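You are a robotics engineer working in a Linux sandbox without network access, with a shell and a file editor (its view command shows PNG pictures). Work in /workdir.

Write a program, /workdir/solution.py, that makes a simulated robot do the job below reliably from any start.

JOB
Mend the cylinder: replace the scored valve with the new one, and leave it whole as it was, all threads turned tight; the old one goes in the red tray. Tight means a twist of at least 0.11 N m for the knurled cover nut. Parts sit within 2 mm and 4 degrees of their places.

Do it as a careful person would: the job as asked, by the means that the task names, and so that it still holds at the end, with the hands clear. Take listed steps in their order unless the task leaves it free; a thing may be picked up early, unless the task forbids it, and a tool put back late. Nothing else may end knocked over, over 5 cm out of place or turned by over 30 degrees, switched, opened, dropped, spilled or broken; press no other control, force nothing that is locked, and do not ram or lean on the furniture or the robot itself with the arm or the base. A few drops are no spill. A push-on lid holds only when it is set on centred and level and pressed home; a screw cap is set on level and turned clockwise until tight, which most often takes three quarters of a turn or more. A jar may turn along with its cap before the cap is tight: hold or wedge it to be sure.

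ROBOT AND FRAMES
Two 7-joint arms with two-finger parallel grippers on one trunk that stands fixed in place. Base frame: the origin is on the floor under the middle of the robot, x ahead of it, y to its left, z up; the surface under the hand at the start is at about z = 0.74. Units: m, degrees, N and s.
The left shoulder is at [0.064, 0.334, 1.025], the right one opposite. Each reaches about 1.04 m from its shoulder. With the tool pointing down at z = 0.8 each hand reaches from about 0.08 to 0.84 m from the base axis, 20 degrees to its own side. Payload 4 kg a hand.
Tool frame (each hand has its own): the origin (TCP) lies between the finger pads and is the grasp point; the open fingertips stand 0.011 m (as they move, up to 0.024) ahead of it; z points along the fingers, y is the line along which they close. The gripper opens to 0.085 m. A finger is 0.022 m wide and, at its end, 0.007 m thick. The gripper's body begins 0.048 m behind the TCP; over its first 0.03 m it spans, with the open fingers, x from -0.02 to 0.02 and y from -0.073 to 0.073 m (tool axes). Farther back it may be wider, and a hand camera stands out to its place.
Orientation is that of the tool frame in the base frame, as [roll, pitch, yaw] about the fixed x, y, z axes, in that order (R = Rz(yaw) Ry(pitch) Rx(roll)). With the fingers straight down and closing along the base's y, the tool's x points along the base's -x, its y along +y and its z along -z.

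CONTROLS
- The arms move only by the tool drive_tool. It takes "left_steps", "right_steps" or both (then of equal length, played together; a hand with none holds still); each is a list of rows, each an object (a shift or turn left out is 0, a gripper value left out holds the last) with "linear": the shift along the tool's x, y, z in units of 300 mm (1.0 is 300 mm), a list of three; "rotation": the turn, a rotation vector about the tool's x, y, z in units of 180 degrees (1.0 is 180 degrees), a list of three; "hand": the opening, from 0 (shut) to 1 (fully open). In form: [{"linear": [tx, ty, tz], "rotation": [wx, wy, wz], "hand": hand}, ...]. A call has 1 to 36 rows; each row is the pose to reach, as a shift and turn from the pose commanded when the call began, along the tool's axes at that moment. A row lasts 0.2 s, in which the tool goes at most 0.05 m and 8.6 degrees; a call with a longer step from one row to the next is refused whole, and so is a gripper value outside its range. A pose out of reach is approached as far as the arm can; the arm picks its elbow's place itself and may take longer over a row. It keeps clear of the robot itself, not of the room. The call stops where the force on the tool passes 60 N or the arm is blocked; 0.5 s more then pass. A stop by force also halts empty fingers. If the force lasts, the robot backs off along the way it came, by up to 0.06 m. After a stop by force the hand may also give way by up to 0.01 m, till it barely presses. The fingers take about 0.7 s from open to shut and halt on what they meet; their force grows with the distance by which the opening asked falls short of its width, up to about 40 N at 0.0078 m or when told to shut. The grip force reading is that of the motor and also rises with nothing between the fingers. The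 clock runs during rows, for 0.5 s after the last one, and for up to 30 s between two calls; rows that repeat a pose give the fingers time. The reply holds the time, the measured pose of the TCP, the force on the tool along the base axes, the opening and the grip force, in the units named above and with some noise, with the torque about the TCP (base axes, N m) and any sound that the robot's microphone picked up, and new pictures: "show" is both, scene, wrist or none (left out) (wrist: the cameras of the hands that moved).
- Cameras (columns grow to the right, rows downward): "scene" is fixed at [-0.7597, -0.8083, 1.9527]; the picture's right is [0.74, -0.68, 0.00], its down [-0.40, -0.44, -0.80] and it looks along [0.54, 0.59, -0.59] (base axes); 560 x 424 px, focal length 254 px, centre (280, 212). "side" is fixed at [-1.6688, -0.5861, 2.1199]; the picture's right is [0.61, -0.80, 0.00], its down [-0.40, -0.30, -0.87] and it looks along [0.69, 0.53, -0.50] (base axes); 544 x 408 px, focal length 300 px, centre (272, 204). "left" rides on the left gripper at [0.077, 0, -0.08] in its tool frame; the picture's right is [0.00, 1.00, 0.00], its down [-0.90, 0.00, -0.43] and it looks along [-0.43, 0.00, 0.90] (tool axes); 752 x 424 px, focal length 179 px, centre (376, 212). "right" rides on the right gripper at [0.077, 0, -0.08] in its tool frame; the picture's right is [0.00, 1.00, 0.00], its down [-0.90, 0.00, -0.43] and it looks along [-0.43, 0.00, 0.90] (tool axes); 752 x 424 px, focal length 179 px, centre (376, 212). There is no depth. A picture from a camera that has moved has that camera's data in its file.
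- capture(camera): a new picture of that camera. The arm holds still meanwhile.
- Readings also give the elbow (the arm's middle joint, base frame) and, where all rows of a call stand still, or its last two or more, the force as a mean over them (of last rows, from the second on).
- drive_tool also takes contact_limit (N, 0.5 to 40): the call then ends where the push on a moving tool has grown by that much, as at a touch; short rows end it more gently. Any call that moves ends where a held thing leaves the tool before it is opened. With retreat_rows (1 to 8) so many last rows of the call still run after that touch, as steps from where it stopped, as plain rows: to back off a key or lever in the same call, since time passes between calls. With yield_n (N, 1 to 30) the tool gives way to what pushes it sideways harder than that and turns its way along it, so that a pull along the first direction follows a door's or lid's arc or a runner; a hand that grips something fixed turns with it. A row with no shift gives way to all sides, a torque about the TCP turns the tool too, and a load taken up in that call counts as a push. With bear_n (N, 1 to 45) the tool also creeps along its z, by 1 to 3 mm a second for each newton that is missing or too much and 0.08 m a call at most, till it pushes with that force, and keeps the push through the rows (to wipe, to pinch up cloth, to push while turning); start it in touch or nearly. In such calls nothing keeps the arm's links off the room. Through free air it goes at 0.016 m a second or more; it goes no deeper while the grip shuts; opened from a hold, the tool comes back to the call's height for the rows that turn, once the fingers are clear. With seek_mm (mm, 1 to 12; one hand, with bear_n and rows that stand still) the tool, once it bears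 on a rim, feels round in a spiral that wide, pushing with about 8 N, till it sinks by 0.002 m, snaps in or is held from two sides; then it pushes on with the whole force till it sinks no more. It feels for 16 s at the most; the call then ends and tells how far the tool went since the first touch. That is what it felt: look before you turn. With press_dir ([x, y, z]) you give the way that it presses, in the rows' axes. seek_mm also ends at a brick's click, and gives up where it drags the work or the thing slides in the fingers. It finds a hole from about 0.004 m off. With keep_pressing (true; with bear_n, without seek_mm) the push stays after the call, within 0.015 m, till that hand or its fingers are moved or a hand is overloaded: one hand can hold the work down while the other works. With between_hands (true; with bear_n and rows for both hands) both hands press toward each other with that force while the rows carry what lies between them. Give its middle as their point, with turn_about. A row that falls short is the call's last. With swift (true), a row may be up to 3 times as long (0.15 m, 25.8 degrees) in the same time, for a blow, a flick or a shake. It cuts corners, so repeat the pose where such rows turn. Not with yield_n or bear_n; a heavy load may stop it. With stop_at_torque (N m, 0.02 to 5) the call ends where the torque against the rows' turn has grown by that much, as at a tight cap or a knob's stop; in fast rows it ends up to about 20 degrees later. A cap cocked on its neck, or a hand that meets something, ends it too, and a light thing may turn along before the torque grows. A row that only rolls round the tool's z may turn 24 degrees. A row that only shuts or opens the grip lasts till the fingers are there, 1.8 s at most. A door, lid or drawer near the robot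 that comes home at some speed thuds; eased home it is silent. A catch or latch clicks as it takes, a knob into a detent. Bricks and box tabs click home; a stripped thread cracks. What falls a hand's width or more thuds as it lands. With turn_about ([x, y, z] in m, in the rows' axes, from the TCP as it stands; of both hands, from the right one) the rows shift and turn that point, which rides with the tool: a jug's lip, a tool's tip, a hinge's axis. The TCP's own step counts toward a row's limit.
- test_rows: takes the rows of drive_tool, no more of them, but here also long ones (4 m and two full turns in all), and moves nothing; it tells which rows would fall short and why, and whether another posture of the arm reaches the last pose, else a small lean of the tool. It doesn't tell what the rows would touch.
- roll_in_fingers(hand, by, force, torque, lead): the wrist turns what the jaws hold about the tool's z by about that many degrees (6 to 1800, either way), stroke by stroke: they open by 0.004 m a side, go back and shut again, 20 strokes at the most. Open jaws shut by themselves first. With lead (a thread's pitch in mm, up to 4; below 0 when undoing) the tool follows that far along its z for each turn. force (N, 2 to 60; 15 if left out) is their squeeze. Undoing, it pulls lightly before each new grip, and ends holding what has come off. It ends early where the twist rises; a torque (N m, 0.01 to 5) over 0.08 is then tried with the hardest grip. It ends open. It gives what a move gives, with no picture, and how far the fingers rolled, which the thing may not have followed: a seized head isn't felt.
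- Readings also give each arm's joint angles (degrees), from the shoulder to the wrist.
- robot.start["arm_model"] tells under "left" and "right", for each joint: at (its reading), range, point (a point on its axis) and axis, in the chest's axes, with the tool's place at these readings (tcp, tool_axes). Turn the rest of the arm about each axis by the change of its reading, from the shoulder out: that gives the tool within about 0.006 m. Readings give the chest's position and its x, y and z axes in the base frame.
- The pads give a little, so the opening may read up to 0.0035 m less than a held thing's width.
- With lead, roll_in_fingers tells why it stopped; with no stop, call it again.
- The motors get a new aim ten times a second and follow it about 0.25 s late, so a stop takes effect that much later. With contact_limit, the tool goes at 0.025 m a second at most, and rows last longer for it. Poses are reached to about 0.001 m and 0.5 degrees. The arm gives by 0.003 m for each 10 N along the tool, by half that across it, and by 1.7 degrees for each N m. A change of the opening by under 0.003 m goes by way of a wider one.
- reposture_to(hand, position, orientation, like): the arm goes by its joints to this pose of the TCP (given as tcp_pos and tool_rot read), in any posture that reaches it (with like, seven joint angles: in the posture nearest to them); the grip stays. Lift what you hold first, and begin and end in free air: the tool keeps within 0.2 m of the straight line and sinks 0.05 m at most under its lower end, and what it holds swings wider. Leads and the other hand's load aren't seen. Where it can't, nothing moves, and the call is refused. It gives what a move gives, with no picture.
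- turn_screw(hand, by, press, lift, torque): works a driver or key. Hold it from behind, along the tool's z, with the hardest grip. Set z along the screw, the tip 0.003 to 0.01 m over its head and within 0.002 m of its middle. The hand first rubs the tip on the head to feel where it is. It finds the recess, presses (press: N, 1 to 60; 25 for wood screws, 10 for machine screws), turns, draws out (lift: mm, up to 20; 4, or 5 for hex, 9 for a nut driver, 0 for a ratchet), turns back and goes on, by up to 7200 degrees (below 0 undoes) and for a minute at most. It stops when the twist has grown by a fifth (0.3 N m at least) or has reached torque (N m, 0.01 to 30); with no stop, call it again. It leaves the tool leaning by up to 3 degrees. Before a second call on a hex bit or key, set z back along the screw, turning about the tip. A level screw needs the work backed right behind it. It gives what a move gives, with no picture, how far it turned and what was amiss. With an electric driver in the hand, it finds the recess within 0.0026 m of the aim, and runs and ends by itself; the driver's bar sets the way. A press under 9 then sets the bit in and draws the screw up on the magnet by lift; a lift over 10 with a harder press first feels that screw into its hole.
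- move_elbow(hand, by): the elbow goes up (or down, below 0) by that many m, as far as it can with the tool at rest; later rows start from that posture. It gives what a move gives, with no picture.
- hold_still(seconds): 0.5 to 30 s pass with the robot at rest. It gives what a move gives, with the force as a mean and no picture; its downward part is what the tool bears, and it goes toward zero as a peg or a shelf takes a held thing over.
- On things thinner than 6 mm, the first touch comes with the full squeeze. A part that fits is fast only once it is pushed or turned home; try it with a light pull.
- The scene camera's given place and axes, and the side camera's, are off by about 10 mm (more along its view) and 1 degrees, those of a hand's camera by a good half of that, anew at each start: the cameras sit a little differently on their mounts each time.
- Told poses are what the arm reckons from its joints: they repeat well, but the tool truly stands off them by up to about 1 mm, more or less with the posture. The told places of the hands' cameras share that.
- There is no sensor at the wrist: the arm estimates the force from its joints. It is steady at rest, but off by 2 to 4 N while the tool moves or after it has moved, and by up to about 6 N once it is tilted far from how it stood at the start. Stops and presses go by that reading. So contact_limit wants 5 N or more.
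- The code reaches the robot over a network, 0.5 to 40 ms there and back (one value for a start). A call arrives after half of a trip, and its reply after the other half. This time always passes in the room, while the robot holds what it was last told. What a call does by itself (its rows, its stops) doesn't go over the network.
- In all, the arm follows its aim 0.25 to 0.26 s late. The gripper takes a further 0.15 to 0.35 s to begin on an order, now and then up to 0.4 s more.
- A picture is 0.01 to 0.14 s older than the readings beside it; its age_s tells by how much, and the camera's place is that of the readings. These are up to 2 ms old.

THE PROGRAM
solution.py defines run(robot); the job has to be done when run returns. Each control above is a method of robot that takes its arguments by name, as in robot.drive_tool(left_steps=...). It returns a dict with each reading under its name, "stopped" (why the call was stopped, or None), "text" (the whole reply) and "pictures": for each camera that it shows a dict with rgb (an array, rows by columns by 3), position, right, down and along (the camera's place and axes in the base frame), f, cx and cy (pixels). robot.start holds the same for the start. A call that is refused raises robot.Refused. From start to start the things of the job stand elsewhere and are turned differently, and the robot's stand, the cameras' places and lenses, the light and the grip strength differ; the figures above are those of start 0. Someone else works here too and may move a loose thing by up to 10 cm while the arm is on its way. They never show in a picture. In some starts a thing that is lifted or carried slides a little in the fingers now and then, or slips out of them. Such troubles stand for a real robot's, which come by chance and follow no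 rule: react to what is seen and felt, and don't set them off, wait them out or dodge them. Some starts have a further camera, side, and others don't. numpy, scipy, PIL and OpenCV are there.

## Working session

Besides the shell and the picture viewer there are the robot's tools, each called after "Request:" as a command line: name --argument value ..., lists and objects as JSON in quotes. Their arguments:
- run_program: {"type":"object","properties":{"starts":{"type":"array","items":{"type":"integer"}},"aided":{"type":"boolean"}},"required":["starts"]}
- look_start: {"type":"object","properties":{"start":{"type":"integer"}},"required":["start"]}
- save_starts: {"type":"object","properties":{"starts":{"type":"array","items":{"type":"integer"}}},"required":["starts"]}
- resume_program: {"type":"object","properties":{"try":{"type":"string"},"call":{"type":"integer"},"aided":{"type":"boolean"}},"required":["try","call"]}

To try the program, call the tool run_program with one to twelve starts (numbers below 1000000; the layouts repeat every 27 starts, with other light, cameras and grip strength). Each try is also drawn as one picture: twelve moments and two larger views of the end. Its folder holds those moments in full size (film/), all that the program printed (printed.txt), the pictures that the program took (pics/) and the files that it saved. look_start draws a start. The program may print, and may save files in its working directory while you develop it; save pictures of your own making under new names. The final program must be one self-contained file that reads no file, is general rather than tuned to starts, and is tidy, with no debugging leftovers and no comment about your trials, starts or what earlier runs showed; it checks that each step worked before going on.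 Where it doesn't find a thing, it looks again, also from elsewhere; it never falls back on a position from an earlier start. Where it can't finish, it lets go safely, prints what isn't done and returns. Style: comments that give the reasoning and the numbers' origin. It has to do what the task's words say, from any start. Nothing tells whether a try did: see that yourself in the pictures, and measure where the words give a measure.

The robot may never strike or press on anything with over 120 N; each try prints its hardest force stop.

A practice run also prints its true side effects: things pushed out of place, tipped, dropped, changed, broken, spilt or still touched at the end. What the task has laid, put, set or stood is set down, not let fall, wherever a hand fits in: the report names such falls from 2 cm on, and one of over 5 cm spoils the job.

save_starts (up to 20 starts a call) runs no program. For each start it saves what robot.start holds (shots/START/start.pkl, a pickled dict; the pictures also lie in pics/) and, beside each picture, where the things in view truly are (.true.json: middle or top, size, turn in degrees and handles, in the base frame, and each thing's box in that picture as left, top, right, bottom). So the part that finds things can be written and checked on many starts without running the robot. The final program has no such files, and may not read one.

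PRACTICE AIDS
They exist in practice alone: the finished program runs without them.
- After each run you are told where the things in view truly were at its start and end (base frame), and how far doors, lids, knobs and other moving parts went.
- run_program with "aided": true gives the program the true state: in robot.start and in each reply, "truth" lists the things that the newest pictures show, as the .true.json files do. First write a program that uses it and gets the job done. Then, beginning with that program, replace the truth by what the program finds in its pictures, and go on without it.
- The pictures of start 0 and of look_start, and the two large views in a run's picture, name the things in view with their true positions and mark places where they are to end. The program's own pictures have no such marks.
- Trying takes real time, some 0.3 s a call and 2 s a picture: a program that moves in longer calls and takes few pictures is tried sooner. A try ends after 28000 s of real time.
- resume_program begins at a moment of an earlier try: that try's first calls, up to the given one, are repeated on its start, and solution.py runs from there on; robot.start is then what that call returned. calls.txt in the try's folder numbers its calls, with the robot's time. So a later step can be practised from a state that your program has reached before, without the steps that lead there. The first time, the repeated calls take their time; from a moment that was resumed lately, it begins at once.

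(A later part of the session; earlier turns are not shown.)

```bash
cd /workdir && ls src dev runs | head -80 && wc -l src/*.py && cat src/0_head.py src/1_geometry.py src/2_parts.py
```

```text
dev:
base.py
cal.pkl
cal_008_start0.pkl
cal_008_start27.pkl
drop.py
e1.py
e2.py
e3.py
e4.py
e5.py
ev.py
h.py
lg.sh
mk.sh
s_nut.py
show.py
spy.py
t1.py
t2.py
t3.py
t4.py
t5.py
u1.py
u10.py
u11.py
u2.py
u3.py
u4.py
u5.py
u6.py
u7.py
u8.py
u9.py
v1.py
v2.py
v3.py
v4.py
v5.py
vis0.py

runs:
003_start0
004_start0
005_start0
006_start0
007_start0
008_start0
008_start27
009_start0
010_start1
010_start10
010_start11
010_start16
010_start2
010_start24
010_start3
010_start4
010_start5
010_start6
010_start7
010_start8
011_start1
011_start10
011_start11
011_start16
011_start2
011_start24
011_start3
011_start4
011_start5
011_start6
011_start7
011_start8
012_start0
012_start2
012_start5
013_start0
013_start12
013_start13
   13 src/0_head.py
  168 src/1_geometry.py
   45 src/2_parts.py
  161 src/3_vision.py
  136 src/4_arm.py
  215 src/5_table.py
  485 src/6_job.py
 1223 total
"""Mend the steam cylinder: swap its scored slide valve for the new one.

The right hand does all of the work and sees with its own camera:
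  1. find the cylinder, and use its nuts and bolts to correct the camera's given place;
  2. undo the four nuts, and lay them and the cover on bare table;
  3. set the scored valve in the red tray, and the new one over the collar of the valve rod;
  4. put the cover back, run the nuts down, and tighten them crosswise.
Every part is looked at just before it is gripped and again once it is let go. One that has been
moved, or has slipped from the fingers, is looked for and picked up anew.

Lengths are in mm and angles in degrees; only the class Arm deals in the robot's own units.
"""

import itertools

import cv2
import numpy as np
from scipy import ndimage
from scipy.optimize import least_squares
from scipy.spatial.transform import Rotation


class Trouble(Exception):
    """A step has failed in spite of its retries."""


class Blocked(Trouble):
    """The hand has met something, or the end of its reach, on the way to a pose."""

    def __init__(self, goal):
        super().__init__("the hand doesn't get to where it is needed")
        self.goal = goal


class Slipped(Exception):
    """The part that was held has left the fingers."""


# ---------------------------------------------------------------- geometry

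def pose(place=(0, 0, 0), yaw=0.0, axes=None):
    """A 4 x 4 frame, turned about z by yaw or with the given axes."""
    frame = np.eye(4)
    frame[:3, :3] = Rotation.from_euler("z", yaw, degrees=True).as_matrix() if axes is None else axes
    frame[:3, 3] = place
    return frame


def nudge(change):
    """Frames from rows of three shifts and a rotation vector."""
    change = np.asarray(change, float)
    frames = np.tile(np.eye(4), change.shape[:-1] + (1, 1))
    frames[..., :3, :3] = Rotation.from_rotvec(change[..., 3:], degrees=True).as_matrix()
    frames[..., :3, 3] = change[..., :3]
    return frames


def shift(x=0.0, y=0.0, z=0.0):
    return pose((x, y, z))


def turn(x=0.0, y=0.0, z=0.0):
    return nudge((0, 0, 0, x, y, z))


def placed(frame, points):
    return np.asarray(points, float) @ frame[:3, :3].T + frame[:3, 3]


def relative(frame, other):
    """The other frame as seen from the first."""
    return np.linalg.inv(frame) @ other


def rotation_of(frame):
    return Rotation.from_matrix(frame[:3, :3]).as_rotvec(degrees=True)


def yaw_of(frame):
    return np.degrees(np.arctan2(frame[1, 0], frame[0, 0]))


def tilt_of(frame):
    return np.degrees(np.arccos(np.clip(frame[2, 2], -1, 1)))


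def wrap(angle):
    return (angle + 180) % 360 - 180


def apart(one, other):
    """Level distance between two frames."""
    return np.linalg.norm(one[:2, 3] - other[:2, 3])


def around(reach, step):
    return np.arange(-int(reach / step), int(reach / step) + 1) * step


class Solid:
    """A convex prism: its edges, and what it hides from an eye."""

    def __init__(self, outline, low, high, frame=np.eye(4), drawn=("top", "bottom", "side")):
        count = len(outline)
        below, above = (placed(frame, np.c_[outline, np.full(count, z)]) for z in (low, high))
        up = frame[:3, 2]
        sides = np.cross(np.roll(below, -1, 0) - below, up)
        sides /= np.linalg.norm(sides, axis=1, keepdims=True)
        self.corners = np.vstack([below, above])
        self.normals = np.vstack([sides, up, -up])
        self.offsets = (self.normals * np.vstack([below, above[0], below[0]])).sum(1)
        self.edges = []
        for i in range(count):
            j = (i + 1) % count
            edges = dict(top=(above[i], above[j], sides[i], up), bottom=(below[i], below[j], sides[i], -up),
                         side=(below[j], above[j], sides[i], sides[j]))
            self.edges += [edges[kind] for kind in drawn]

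    def gaps(self, points):
        """About how far some points are outside it; below 0 they are inside."""
        return (points @ self.normals.T - self.offsets).max(1)

    def hides(self, points, eye):
        outside = points @ self.normals.T - self.offsets + 0.01
        rate = (eye - points) @ self.normals.T
        crossing = -outside / np.where(np.abs(rate) < 1e-9, 1e-9, rate)
        enters = np.where(rate < 0, crossing, 0).max(1)
        leaves = np.where(rate >= 0, crossing, 1).min(1)
        return enters < leaves


def block(x0, x1, y0, y1, low, high, **more):
    return Solid([(x0, y0), (x1, y0), (x1, y1), (x0, y1)], low, high, **more)


def slab(half_x, half_y, low, high, **more):
    return block(-half_x, half_x, -half_y, half_y, low, high, **more)


def drum(x, y, radius, low, high, sides=20, **more):
    angles = (np.arange(sides) + 0.5) * 2 * np.pi / sides
    return Solid(np.c_[x + radius * np.cos(angles), y + radius * np.sin(angles)], low, high, **more)


def ring(x, y, radius, z):
    return drum(x, y, radius, z - 0.001, z, drawn=("top",))


class Shape:
    """Solids that move as one, with points strung along their edges every `gap` mm."""

    def __init__(self, solids, gap=1.5):
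        self.solids = solids
        self.corners = np.vstack([solid.corners for solid in solids])
        self.middle = np.array([0, 0, self.corners[:, 2].max() / 2])
        self.radius = np.linalg.norm(self.corners[:, :2], axis=1).max()
        axis = np.linspace(0 * self.middle, 2 * self.middle, 7)
        self.core = axis[np.min([solid.gaps(axis) for solid in solids], axis=0) < 0.1]
        rows = []
        for start, end, face, other_face in itertools.chain(*(solid.edges for solid in solids)):
            length = np.linalg.norm(end - start)
            count = max(1, round(length / gap))
            rows += [(start + (end - start) * (i + 0.5) / count, (end - start) / count, face, other_face)
                     for i in range(count)]
        self.points, self.runs, self.faces, self.other_faces = np.array(rows).transpose(1, 0, 2)

    def lowest(self, frame):
        return placed(frame, self.corners)[:, 2].min()

    def outline(self, frame, view):
        """The edge points that show in a view, and the bit of edge that each stands for."""
        eye = relative(frame, view.camera)[:3, 3]
        one, other = (((eye - self.points) * faces).sum(1) > 0 for faces in (self.faces, self.other_faces))
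        # Between the facets of a round body there is no crease: only its skyline shows.
        crease = (self.faces * self.other_faces).sum(1) < 0.6
        shown = np.flatnonzero(np.where(crease, one | other, one != other))
        for solid in self.solids:
            shown = shown[~solid.hides(self.points[shown], eye)]
        return self.points[shown], self.runs[shown]


# ---------------------------------------------------------------- the parts
# Sizes are those of the kit, measured in the hand camera's pictures. Each part has its origin in
# the middle of its underside. The cylinder's x points to its rods, a valve's x to its T-slot.

TABLE = 740.0               # as the task gives it; a touch on the cover corrects it
CORNERS = np.array([(1, 1), (-1, -1), (1, -1), (-1, 1)])    # crosswise, as nuts are tightened
STUDS = CORNERS * (41.55, 33.55)
BOLTS = CORNERS * (64.0, 48.0)
PLATE_TOP, BOLT_TOP, CHEST_FLOOR, RIM, COVER_TOP, NUT_TOP = 8.0, 14.0, 72.0, 94.0, 100.0, 112.0
THREAD, PITCH = 6.0, 1.0    # a nut takes hold 6 mm over its seat
VALVE_SEAT = 3.0            # along the chest, with the T-slot round the rod's collar
TRAY_FLOOR = 4.0
TOP_ONLY, NO_EDGES = dict(drawn=("top",)), dict(drawn=())


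def rod(start, end, radius, height, **more):
    return drum(0, 0, radius, start, end, frame=shift(z=height) @ turn(y=90), **more)


def walls(x, y, thick, low, high):
    far_x, far_y = x + thick, y + thick
    return [block(*sides, low, high, **TOP_ONLY) for sides in
            ((x, far_x, -y, y), (-far_x, -x, -y, y), (-far_x, far_x, y, far_y), (-far_x, far_x, -far_y, -y))]


BASE = [slab(75, 58, -10, PLATE_TOP, **TOP_ONLY), slab(47, 39, 0, CHEST_FLOOR - 1, **NO_EDGES),
        rod(-55, 55, 27, 40, **NO_EDGES), rod(55, 86, 2.5, 83), rod(58, 100, 4, 40),
        *(drum(x, y, 5.2, 0, BOLT_TOP, **TOP_ONLY) for x, y in BOLTS)]
PORTS = [block(x0, x1, -9.4, 9.4, CHEST_FLOOR - 0.01, CHEST_FLOOR, **TOP_ONLY)
         for x0, x1 in ((-12.3, -9.2), (-3.4, 3.4), (9.2, 12.3))]
CYLINDER = Shape([*BASE, slab(48, 40, CHEST_FLOOR - 1, COVER_TOP, **TOP_ONLY),
                  *(ring(x, y, radius, NUT_TOP) for x, y in STUDS for radius in (3, 7.8))], gap=4)
CHEST = Shape(BASE + PORTS + walls(36, 28, 11, CHEST_FLOOR - 1, RIM), gap=2)
FIXED = CHEST.solids + [drum(x, y, 2.5, RIM, NUT_TOP) for x, y in STUDS]
COVER = Shape([slab(48, 40, 0, 6), drum(0, 0, 12, 6, 20, sides=6), drum(0, 0, 6.5, 20, 26.3, **TOP_ONLY),
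               ring(0, 0, 4.2, 26.3), *(ring(x, y, 3.5, 6) for x, y in STUDS)], gap=2)
VALVE = Shape([block(-19.3, 14.7, -15, 15, 0, 6), slab(15, 10, 6, 20),
               *(block(x0, 23.5, *sorted((side * y0, side * y1)), 8.4, 20)
                 for side in (1, -1) for x0, y0, y1 in ((15, 7.3, 10), (20.6, 3.1, 7.3)))])
NUT = Shape([drum(0, 0, 7, 0, 1, **NO_EDGES), drum(0, 0, 7.8, 1, 12), ring(0, 0, 3, 12)])
TRAY = Shape([slab(57, 47, 0, TRAY_FLOOR, **NO_EDGES), *walls(57, 47, 3, 0, 22)], gap=4)
NUT_MARK = Shape([ring(0, 0, radius, 0) for radius in (2, 3, 3.5, 7.8)])
BOLT_MARK = Shape([ring(0, 0, radius, 0) for radius in (4.5, 5.5)])
```

```bash
cd /workdir && cat src/3_vision.py
```

```text
# ---------------------------------------------------------------- seeing

class Lens:
    """How the hand's camera truly sits, against what the robot tells of it."""

    def __init__(self, mount):
        self.mount = mount      # its told place in the tool's frame
        self.error = np.eye(4)
        self.zoom = 1.0


class View:
    """A picture of the hand's camera, with the tool's pose and opening at that moment."""

    def __init__(self, picture, tool, opening, lens):
        self.rgb, self.tool, self.lens = picture["rgb"], tool, lens
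        self.focal = picture["f"]
        self.centre = np.array([picture["cx"], picture["cy"]]) - 0.5
        axes = np.array([picture["right"], picture["down"], picture["along"]]).T
        # Its place is reckoned from the tool's, so that eye and fingers share the arm's small errors.
        self.told = pose(placed(tool, lens.mount), axes=Rotation.from_matrix(axes).as_matrix())
        self.clear = self.beside_fingers(opening)
        self.hsv = cv2.cvtColor(cv2.GaussianBlur(self.rgb.astype(np.float32), (0, 0), 1), cv2.COLOR_RGB2HSV)
        # Edges as complex numbers of twice the gradient's angle: brass is brighter than the wood in
        # one light and darker in the next, so only an edge's direction counts, not its sign.
        smooth = cv2.GaussianBlur(self.rgb.astype(np.float32), (0, 0), 0.6)
        slope = (cv2.Scharr(smooth, -1, 1, 0) + 1j * cv2.Scharr(smooth, -1, 0, 1)) / 32
        doubled = (slope ** 2).mean(2)
        level = cv2.GaussianBlur(smooth.mean(2), (0, 0), 8) + 30
        self.contrast = (np.sqrt(np.abs(doubled)) / level).astype(np.float32)
        doubled *= self.clear * self.contrast / (self.contrast + 0.05) / (np.abs(doubled) + 1e-6)
        self.fields = {0: np.dstack([doubled.real, doubled.imag]).astype(np.float32)}

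    @property
    def camera(self):
        return self.told @ self.lens.error

    def project(self, points):
        seen = placed(np.linalg.inv(self.camera), points)
        return self.centre + self.focal * self.lens.zoom * seen[..., :2] / np.maximum(seen[..., 2:], 1)

    def sample(self, image, points):
        """What an image of this view holds at some points of the room; 0 outside it."""
        spots = self.project(points).astype(np.float32)
        values = cv2.remap(image, spots.reshape(len(spots), -1, 2), None, cv2.INTER_LINEAR)
        return values.reshape(spots.shape[:-1] + image.shape[2:])

    def covered_by(self, points):
        mask = np.zeros(self.rgb.shape[:2], np.uint8)
        return cv2.fillConvexPoly(mask, cv2.convexHull(self.project(points).round().astype(np.int32)), 1)

    def beside_fingers(self, opening):
        """1 where the picture shows the room, 0 where it shows the gripper."""
        tip, gap = 24 - 13 * (opening / 85) ** 2.5, opening / 2
        parts = [block(-11, 11, gap, gap + 8, tip - 40, tip).corners,
                 block(-11, 11, gap, gap + 15, tip - 40, tip - 16).corners,
                 block(-19, 19, gap, gap + 28, -78, tip - 38).corners, slab(20, 73, -90, -60).corners]
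        hand = sum(self.covered_by(placed(self.tool, part * (1, side, 1))) for part in parts for side in (1, -1))
        return (cv2.dilate(hand, np.ones((3, 3))) == 0).astype(np.float32)

    def agreement(self, shape, frame, changes, slack=0.0):
        """For each change of the frame, the share of a shape's outline that has an edge within `slack` mm."""
        points, runs = shape.outline(frame, self)
        seen = relative(self.camera, frame)
        if not len(points) or seen[2, 3] < 30:
            return np.zeros(len(changes))
        focal = self.focal * self.lens.zoom
        blur = min(int(slack * focal / seen[2, 3]), 8) / 2
        if blur not in self.fields:
            self.fields[blur] = cv2.GaussianBlur(self.fields[0], (0, 0), blur)
        frames = (seen @ changes).astype(np.float32)
        x, y, z = (frames[:, :3, :3] @ points.T.astype(np.float32) + frames[:, :3, 3:]).transpose(1, 0, 2)
        dx, dy, dz = (frames[:, :3, :3] @ runs.T.astype(np.float32)).transpose(1, 0, 2)
        x, y = x / np.maximum(z, 1), y / np.maximum(z, 1)
        dx, dy = dx - x * dz, dy - y * dz
        length = np.hypot(dx, dy) + 1e-6
        column, row = ((focal * a + middle).astype(np.float32) for a, middle in zip((x, y), self.centre))
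        cos, sin = cv2.remap(self.fields[blur], column, row,
                             cv2.INTER_LINEAR if blur else cv2.INTER_CUBIC).transpose(2, 0, 1)
        return ((cos * (dy * dy - dx * dx) - sin * 2 * dx * dy) / length).sum(1) / length.sum(1)


LEVEL = ("x", "y", "yaw")
UPRIGHT = LEVEL + ("z",)
ANY_WAY = UPRIGHT + ("roll", "pitch")


def grid(x=(0,), y=(0,), z=(0,), roll=(0,), pitch=(0,), yaw=(0,)):
    return np.array(list(itertools.product(x, y, z, roll, pitch, yaw)), float)


def best_of(shape, views, frame, changes, slack):
    """The best of some changes (base axes, about the shape's middle) of a frame, and its score."""
    changes = nudge((changes.reshape(-1, 3) @ frame[:3, :3]).reshape(-1, 6))
    changes = pose(shape.middle) @ changes @ pose(-shape.middle)
    scores = np.mean([view.agreement(shape, frame, changes, slack) for view in views], axis=0)
    return frame @ changes[scores.argmax()], scores.max()


def score_of(shape, views, frame):
    return best_of(shape, views, frame, grid(), 0)[1]


def fit(shape, views, frame, free=LEVEL, step=1.0):
    """Climb to the nearest pose at which a shape lies on the edges, halving the step as it settles."""
    per_mm = np.degrees(1 / shape.radius)
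    steps = grid(**{name: (0, -1, 1) for name in free}) * (1, 1, 1, per_mm, per_mm, per_mm)
    while step >= 0.1:
        for _ in range(4):
            before = frame
            frame, score = best_of(shape, views, frame, steps * step, step)
            if np.allclose(before, frame):
                break
        step /= 2
    return frame, score


def search(shape, views, guess, reach, step, yaws=(0,), heights=(0,), free=LEVEL, keep=6):
    """Poses of a shape within reach of a guess, with their scores, the best first."""
    # What hides what is worked out once for each tile of 15 x 15 trial places.
    within = around(min(reach, 7 * step), step)
    trials = grid(within, within, heights)
    middle = placed(guess, shape.middle)
    tiles = around(reach + 7 * step, 15 * step)
    found = [best_of(shape, views, pose(middle + (x, y, 0), yaw) @ pose(-middle) @ guess, trials, step)
             for x, y, yaw in itertools.product(tiles, tiles, yaws)]
    found.sort(key=lambda each: -each[1])
    return sorted((fit(shape, views, frame, free, step / 2) for frame, _ in found[:keep]), key=lambda each: -each[1])


def sight_marks(view, cylinder):
    """The cylinder's nut tops and bolt heads that show in a view: (place on it, place in the picture)."""
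    # An uncorrected camera can be 20 mm out, so the whole cylinder is matched first.
    frame, _ = search(CYLINDER, [view], cylinder, 21, 3, heights=around(28, 4), free=ANY_WAY)[0]
    eye = relative(frame, view.camera)[:3, 3]
    body = slab(58, 48, 30, NUT_TOP - 1)    # with 10 mm to spare, so that no half-hidden bolt counts
    marks = [(NUT_MARK, (x, y, NUT_TOP)) for x, y in STUDS] + [(BOLT_MARK, (x, y, BOLT_TOP)) for x, y in BOLTS]
    well_clear = cv2.erode(view.clear, np.ones((21, 21)), borderValue=0)
    for shape, mark in marks:
        spot, score = search(shape, [view], frame @ pose(mark), 3, 1, free=("x", "y"))[0]
        if score > 0.25 and view.sample(well_clear, spot[None, :3, 3])[0] and not body.hides(np.array([mark]), eye)[0]:
            yield mark, view.project(spot[:3, 3])


def calibrate(lens, sightings, cylinder):
    """Correct the lens so that all sightings of marks agree. Returns the cylinder's pose, or None if they don't."""
    def errors(unknown):
        lens.error, lens.zoom = nudge(unknown[:6]), 1 + unknown[6] / 100
        frame = cylinder @ pose((unknown[7], unknown[8], 0), unknown[9])
        misses = [view.project(placed(frame, mark)) - spot for view, mark, spot in sightings]
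        # A faint pull toward the told camera settles what views from one side leave open.
        return np.concatenate(misses + [0.02 * unknown[:7]])

    if len(sightings) >= 12:
        result = least_squares(errors, np.zeros(10), loss="soft_l1", f_scale=0.4).x
        if np.median(np.abs(errors(result))) < 0.5:
            return cylinder @ pose((result[7], result[8], 0), result[9])
    lens.error, lens.zoom = np.eye(4), 1.0
    return None
```

```bash
cd /workdir && cat src/4_arm.py src/5_table.py
```

```text
# ---------------------------------------------------------------- the arm

DOWN = pose(axes=np.diag([-1.0, 1.0, -1.0]))    # fingers down, the camera on the robot's side
SHOULDER = np.array([64.0, -334.0, 1025.0])
TIP = 23.8          # nearly shut fingertips stand this far ahead of the tool's origin
TOUCH = 8.0         # N: twice the error of the force reading on a moving tool
# The hand's bulk in the tool's frame: body, knuckles, wrist and camera.
HAND = np.vstack([grid((-20, 20), around(66, 22), (-48, -78)), grid((-20, 20), around(44, 22), (-18,)),
                  grid(around(45, 22.5), around(40, 20), (-80, -120, -160, -220)),
                  grid((60, 80, 100), around(24, 24), (-68, -110))])[:, :3]


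def fingers(opening):
    """Points on the fingers, in the tool's frame: 22 mm wide, and thickening from 7 mm at their ends."""
    section = ((0, 0), (7, 0), (0, 9), (8, 9), (0, 18), (13, 18), (0, 30), (18, 30))
    return np.array([(x, side * (opening / 2 + thick), TIP - back)
                     for x in around(11, 5.5) for side in (1, -1) for thick, back in section])


def hand_at(place, heading):
    """The tool pointing down at a place; at a heading of 180 the camera is on the far side."""
    return pose(place, heading) @ DOWN


def leaning(tips, lean):
    """The tool with its fingertips at a pose, but leaned (camera up) and raised so that no corner dips."""
    return tips @ shift(z=-11 * abs(np.sin(np.radians(lean)))) @ turn(y=lean) @ shift(z=-TIP)


def heading_of(tool):
    return np.degrees(np.arctan2(-tool[0, 1], tool[1, 1]))


def wrist_angle(tool):
    """About what the last joint reads at this pose of the tool, with the elbow up."""
    x, y, _ = tool[:3, 3] - SHOULDER
    return wrap(heading_of(tool) - 180 - np.degrees(np.arctan2(y, x)))


class Arm:
    """One arm, its gripper and its camera."""

    def __init__(self, robot, side):
        self.robot, self.side = robot, side
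        self.load = None    # the width of what the fingers hold
        self.note(robot.start)
        camera = np.array(robot.start["pictures"][side]["position"]) * 1000
        self.lens = Lens(placed(np.linalg.inv(self.tool), camera))

    def note(self, reply, aim=None):
        def read(name):
            return np.array(reply[f"{self.side}_{name}"], float)

        axes = Rotation.from_euler("xyz", read("tool_rot"), degrees=True).as_matrix()
        self.tool = pose(read("tcp_pos") * 1000, axes=axes)
        self.opening = read("gripper_width") * 1000
        self.joints = read("joint angles")
        self.stopped = reply.get("stopped") or ""
        # Rows count from the commanded pose, which isn't told. The tool hunts round it by half a mm,
        # so while moves end where they should it is carried on, and only drawn toward the readings.
        if aim is None or self.stopped or np.linalg.norm(relative(aim, self.tool)[:3, 3]) > 2:
            self.aim = self.tool
        else:
            off = relative(aim, self.tool)
            self.aim = aim @ nudge(0.3 * np.r_[off[:3, 3], rotation_of(off)])
        # Fingers that are told to shut go on closing once they are empty.
        if self.load and (self.opening < 6 or "left the tool" in self.stopped):
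            self.load = None
            raise Slipped

    def drive(self, aims, opening=None, **options):
        changes = [relative(self.aim, aim) for aim in aims]
        rows = [dict(linear=(change[:3, 3] / 300).tolist(), rotation=(rotation_of(change) / 180).tolist())
                for change in changes]
        if opening is not None and abs(opening - self.opening) > 1:
            rows[0]["hand"] = min(opening / 85, 1)
        self.note(self.robot.drive_tool(**{f"{self.side}_steps": rows}, **options), aims[-1])

    def move(self, goal, step, opening=None, **options):
        """Go straight to a pose by `step` mm a row, turning the way that the wrist has room for.
        Returns how far from it the fingertips stayed."""
        for _ in range(4):
            start = self.aim
            spin = wrap(self.joints[6] + heading_of(goal) - heading_of(start)) - self.joints[6]
            lean = rotation_of(relative(start, turn(z=-spin) @ goal))
            way = goal[:3, 3] - start[:3, 3]
            count = int(max(np.linalg.norm(way) / step, (abs(spin) + np.linalg.norm(lean)) / 8.4)) + 1
            # 21 rows of 8.4 degrees keep a call's turn under a half, where a rotation vector flips.
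            aims = [pose(start[:3, 3] + way * share, spin * share) @ pose(axes=start[:3, :3]) @ turn(*lean * share)
                    for share in np.arange(1, min(count, 21) + 1) / count]
            # The last pose is repeated, so that the reading is that of an arm at rest.
            self.drive(aims + aims[-1:] * 2, opening, **options)
            if count <= 21 or self.stopped:
                break
        return np.linalg.norm(placed(self.tool, (0, 0, TIP)) - placed(goal, (0, 0, TIP)))

    def reach(self, goal, opening=None, step=30.0):
        """Move through free air; a miss of over 0.6 mm is worth a second go."""
        miss = self.move(goal, step, opening)
        if miss > 0.6 and not self.stopped:
            miss = self.feel(goal, 5)
        if miss > 5 or np.linalg.norm(rotation_of(relative(self.tool, goal))) > 4:
            raise Blocked(goal)

    def feel(self, goal, step=2.0, limit=TOUCH):
        """Go gently to a pose, or till a touch; returns how far from it the fingertips stayed."""
        return self.move(goal, step, contact_limit=limit)

    def seek(self):
        """Bear down and feel round till the held part sinks into its place."""
        self.drive([self.aim] * 8, bear_n=10, seek_mm=3)
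        self.aim = self.tool

    def grip(self, opening):
        self.load = None
        self.drive([self.aim], opening)

    def screw(self, by, **options):
        """Turn a nut along its thread, clockwise above 0; returns how far the fingers rolled."""
        self.load = None
        reply = self.robot.roll_in_fingers(hand=self.side, by=by, lead=PITCH if by > 0 else -PITCH, **options)
        self.note(reply)
        return abs(reply.get("fingers rolled", 0))

    def raise_elbow(self):
        """Long rolls swing the elbow out; the camera is corrected, and the arm is truest, with it up."""
        if abs(self.joints[2]) > 35:
            self.note(self.robot.move_elbow(hand=self.side, by=0.3))

    def view_from(self, reply):
        return View(reply["pictures"][self.side], self.tool, self.opening, self.lens)

    def look(self):
        return self.view_from(self.robot.capture(camera=self.side))


# ---------------------------------------------------------------- the table and what lies on it

def colour_against(view, wood):
    """Hue, saturation and brightness measured against the wood's, which cancels light and colour cast."""
    hue, saturation, brightness = view.hsv.transpose(2, 0, 1)
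    return wrap(hue - wood[0]), saturation / wood[1], brightness / wood[2]


def brassy(hue, saturation, brightness):
    # Brass is some 10 degrees yellower than the wood round it, sunlit or not, and pale only where it glares.
    background = cv2.medianBlur(np.clip(4 * hue, 0, 60).astype(np.uint8), 61) / 4
    return (hue > background + 4) & (hue < 35) & (brightness > 0.4) & ((saturation > 0.7) | (brightness > 1.2))


def red(hue, saturation, brightness):
    return (np.abs(hue + 36) < 16) & (saturation > 0.6) & (brightness > 0.3)


def dark(hue, saturation, brightness):
    return brightness < 0.55


def tipped(angle):
    return [turn(x=angle), turn(x=-angle), turn(y=angle), turn(y=-angle)]


class Part:
    """A loose part, and where it was last seen or laid."""

    shape = colour = None
    seen = 0.0          # it counts as found from this score on: between its own and that of wood grain
    yaws = (0,)         # turns to try when looking for it
    lies = ()           # other ways than upright in which it comes to rest
    tips = 0.0          # it is gripped with the fingertips this far over its underside,
    spins = (0, 180)    # at these headings,
    play = 8.0          # and come at with the fingers this much wider than it is
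    depth = 0.0         # how far it slides down into or on to the cylinder

    def __init__(self, name):
        self.name, self.frame = name, None
        self.home = None        # its place on the cylinder
        self.fitted = False     # whether it is there
        self.lost = False       # whether it has fallen or been knocked since it was seen
        self.misses = []        # poses of the tool that have failed to get hold of it

    @property
    def middle(self):
        return placed(self.frame, self.shape.middle)

    def resting(self, place, lie):
        """Its pose when it lies that way on a place."""
        x, y, _ = placed(lie, self.shape.middle)
        return pose(place) @ shift(-x, -y, -self.shape.lowest(lie)) @ lie

    def span(self, tool):
        """From where to where it reaches between the fingers of a tool at this pose."""
        _, y, z = placed(relative(tool, self.frame), self.shape.corners).T
        between = y[z <= max(TIP, z.min())]
        return between.min(), between.max()

    def grips(self):
        """Poses of the tool that would hold it, each with how awkward it is; only 0 will do for fitting it."""
        # In a corner the hand has to lean, or take it with the edges or very ends of the fingers.
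        ways = [(0, 0, 0)] if self.fitted else itertools.product((0, -20, 20, -35, 35), around(8, 4), (0, 3))
        for lean, aside, higher in ways:
            awkward = 3 * abs(aside) + 5 * higher
            if tilt_of(self.frame) < 45:
                for spin in self.spins:
                    tips = self.frame @ hand_at((0, 0, self.tips + higher), spin) @ shift(x=aside)
                    yield leaning(tips, lean), awkward + abs(lean) + round(tilt_of(self.frame))
                continue
            # One that has fallen over is best taken with the camera low and on the side of its top:
            # leaning the hand the other way then stands it up.
            x, y, _ = self.frame[:3, 2 if tilt_of(self.frame) < 150 else 0]
            place = (*self.middle[:2], self.shape.lowest(self.frame) + 1.5 + higher)
            for spin, askew in itertools.product(range(0, 360, 90), (0, -20, 20)):
                tips = hand_at(place, np.degrees(np.arctan2(-y, -x)) + spin + askew) @ shift(x=1.3 * aside)
                tool = leaning(tips, lean)
                yield tool @ shift(y=np.mean(self.span(tool))), awkward + 10 + abs(lean + 20) + abs(askew) + 40 * (spin > 0)


class Nut(Part):
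    shape, seen, colour = NUT, 0.36, staticmethod(brassy)
    lies = [turn(z=yaw) @ turn(y=90) for yaw in range(0, 180, 20)]
    tips, spins = 2.0, range(0, 360, 15)
    depth = NUT_TOP - COVER_TOP - THREAD


class Cover(Part):
    shape, seen = COVER, 0.26
    yaws, lies = range(-90, 90, 10), tipped(14)
    tips, spins, play = 7.5, (90, 270), 16.0    # by its boss
    depth = NUT_TOP - RIM


class Valve(Part):
    shape, seen, colour = VALVE, 0.22, staticmethod(brassy)
    yaws, lies = range(0, 360, 15), tipped(25) + tipped(108) + [turn(x=180)]
    tips = 10.0         # by its block, over the foot
    depth = RIM - CHEST_FLOOR


class ScoredValve(Valve):
    seen, colour = 0.2, staticmethod(dark)


class Tray(Part):
    shape, seen, colour = TRAY, 0.35, staticmethod(red)
    yaws = range(-90, 90, 10)


class Table:
    """A plan of the table round the cylinder: where it is bare, and how high things stand on it."""

    CELL = 4.0

    def __init__(self, cylinder, views):
        self.cylinder, self.level = cylinder, cylinder[2, 3]
        across = around(420, self.CELL)
        self.cells = cylinder[:3, 3] + grid(across, across)[:, :3].reshape(len(across), -1, 3)
        self.bare = np.full(self.cells.shape[:2], 0.49)     # how sure; what is unseen isn't trusted
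        colours = np.vstack([view.sample(view.hsv, self.cells)[view.sample(view.clear, self.cells) == 1]
                             for view in views])
        self.wood = np.median(colours[colours[:, 1] > 0.3], axis=0)

    def away(self, point):
        return np.linalg.norm((self.cells - point)[..., :2], axis=2)

    def under(self, corners, margin=0.0):
        """The cells below some corners, or within a margin of them."""
        spots = ((corners - self.cells[0, 0])[:, 1::-1] / self.CELL).round().astype(np.int32)
        mask = cv2.fillConvexPoly(np.ones(self.bare.shape, np.uint8), cv2.convexHull(spots.copy()), 0)
        return cv2.distanceTransform(mask, cv2.DIST_L2, 5) * self.CELL <= margin

    def known(self, parts):
        """The corners of the cylinder's solids, and of each part."""
        return ([placed(self.cylinder, solid.corners) for solid in CYLINDER.solids]
                + [placed(part.frame, part.shape.corners) for part in parts])

    def learn(self, views, parts):
        """Note where some views show plain wood. Things get moved, so the newest and nearest view decides."""
        for view in views:
            hue, saturation, brightness = colour_against(view, self.wood)
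            smooth = cv2.GaussianBlur(view.contrast, (0, 0), 1) < 0.05
            plain = smooth & (np.abs(hue) < 12) & (saturation > 0.4) & (brightness > 0.4)
            covered = cv2.dilate(sum(view.covered_by(corners) for corners in self.known(parts)), np.ones((7, 7)))
            shown = view.sample(view.clear * (covered == 0), self.cells) == 1
            weight = np.where(self.away(view.tool[:3, 3]) < 70, 0.6, 0.4)
            self.bare += weight * shown * (view.sample(plain.astype(np.float32), self.cells) - self.bare)
        for corners in self.known(parts):
            if corners[:, 2].min() < self.level + 5:
                self.bare[self.under(corners, 14)] = 1

    def strangers(self):
        """The cells that aren't table: only the wood that joins up round the cylinder is."""
        patches, _ = ndimage.label(ndimage.median_filter(self.bare, 3) > 0.5)
        return patches != patches[len(patches) // 2, len(patches) // 2]

    def bodies(self, parts):
        return [(self.cylinder, FIXED)] + [(part.frame, part.shape.solids) for part in parts]

    def heights(self, parts):
        """How high over the table the cylinder and these parts stand in each cell."""
        corners = [placed(frame, solid.corners) for frame, solids in self.bodies(parts) for solid in solids]
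        return np.max([self.under(each) * (each[:, 2].max() - self.level) for each in corners], axis=0)

    def gauge(self, parts, strangers=True):
        """A function that tells the least gap between some points and what stands on the table."""
        bodies = [(np.linalg.inv(frame), solids) for frame, solids in self.bodies(parts)]
        unknown = self.strangers()
        outside, inside = (self.CELL * ndimage.distance_transform_edt(each) for each in (~unknown, unknown))

        def gap(points):
            least = min(solid.gaps(placed(inverse, points)).min() for inverse, solids in bodies for solid in solids)
            if not strangers:
                return least
            # A strange thing is taken for 55 mm high at its rim, and as steep as a leaflet on its stand,
            # which rises by 2 in 1. It may be a mere shadow, so it never counts as a sure collision.
            cell = tuple(np.clip((points - self.cells[0, 0])[:, :2] / self.CELL + 0.5, 0, len(unknown) - 1).astype(int).T)
            above = (points[:, 2] - self.level - 55 - 2.1 * inside[cell]) / 2.3
            return min(least, max(np.maximum(outside[cell], above).min(), 2))

        return gap

    def room(self, parts):
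        """How far each cell is from the nearest thing."""
        return ndimage.distance_transform_edt((self.heights(parts) == 0) & ~self.strangers()) * self.CELL

    def free_place(self, parts, radius):
        """The bare place nearest to the cylinder with so much room round it, or failing that the roomiest."""
        stretch, way = self.away(SHOULDER), self.away(self.cylinder[:3, 3])
        # Nearer to the shoulder than 320 mm the arm is folded too tightly to turn the hand freely;
        # 135 mm from the cylinder's middle the gripper's body passes its corners.
        handy = (stretch > 320) & (stretch < 620) & (way > 135)
        behind = np.maximum(self.cells[..., 0] - self.cylinder[0, 3], 0)
        cost = way + 3 * behind + 100 * np.maximum(radius - self.room(parts), 0)
        return self.cells[handy][cost[handy].argmin()]

    def patches_of(self, part, views, others, count=6):
        """The places whose colour is most like a part's, on whatever it may have come to lie."""
        ground = self.cells + self.heights(others)[..., None] * (0, 0, 1)
        tops = ground + 1.6 * part.shape.middle
        votes = sum(view.sample(part.colour(*colour_against(view, self.wood)) * view.clear, tops) for view in views)
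        votes /= np.maximum(sum(view.sample(view.clear, tops) for view in views), 2)
        for other in others:
            if other.colour is part.colour:
                votes[self.under(placed(other.frame, other.shape.corners), 4)] = 0
        # A patch of the part's own size stands out against its surroundings.
        size = 0.45 * part.shape.radius / self.CELL
        likeness = cv2.GaussianBlur(votes, (0, 0), size) - cv2.GaussianBlur(votes, (0, 0), 2 * size)
        likeness[np.abs(self.away(SHOULDER) - 490) > 280] = 0      # out of the hand's reach
        peaks = (likeness == ndimage.maximum_filter(likeness, int(4 * size) + 3)) & (likeness > 0.05)
        return ground[peaks][np.argsort(-likeness[peaks])[:count]]
```

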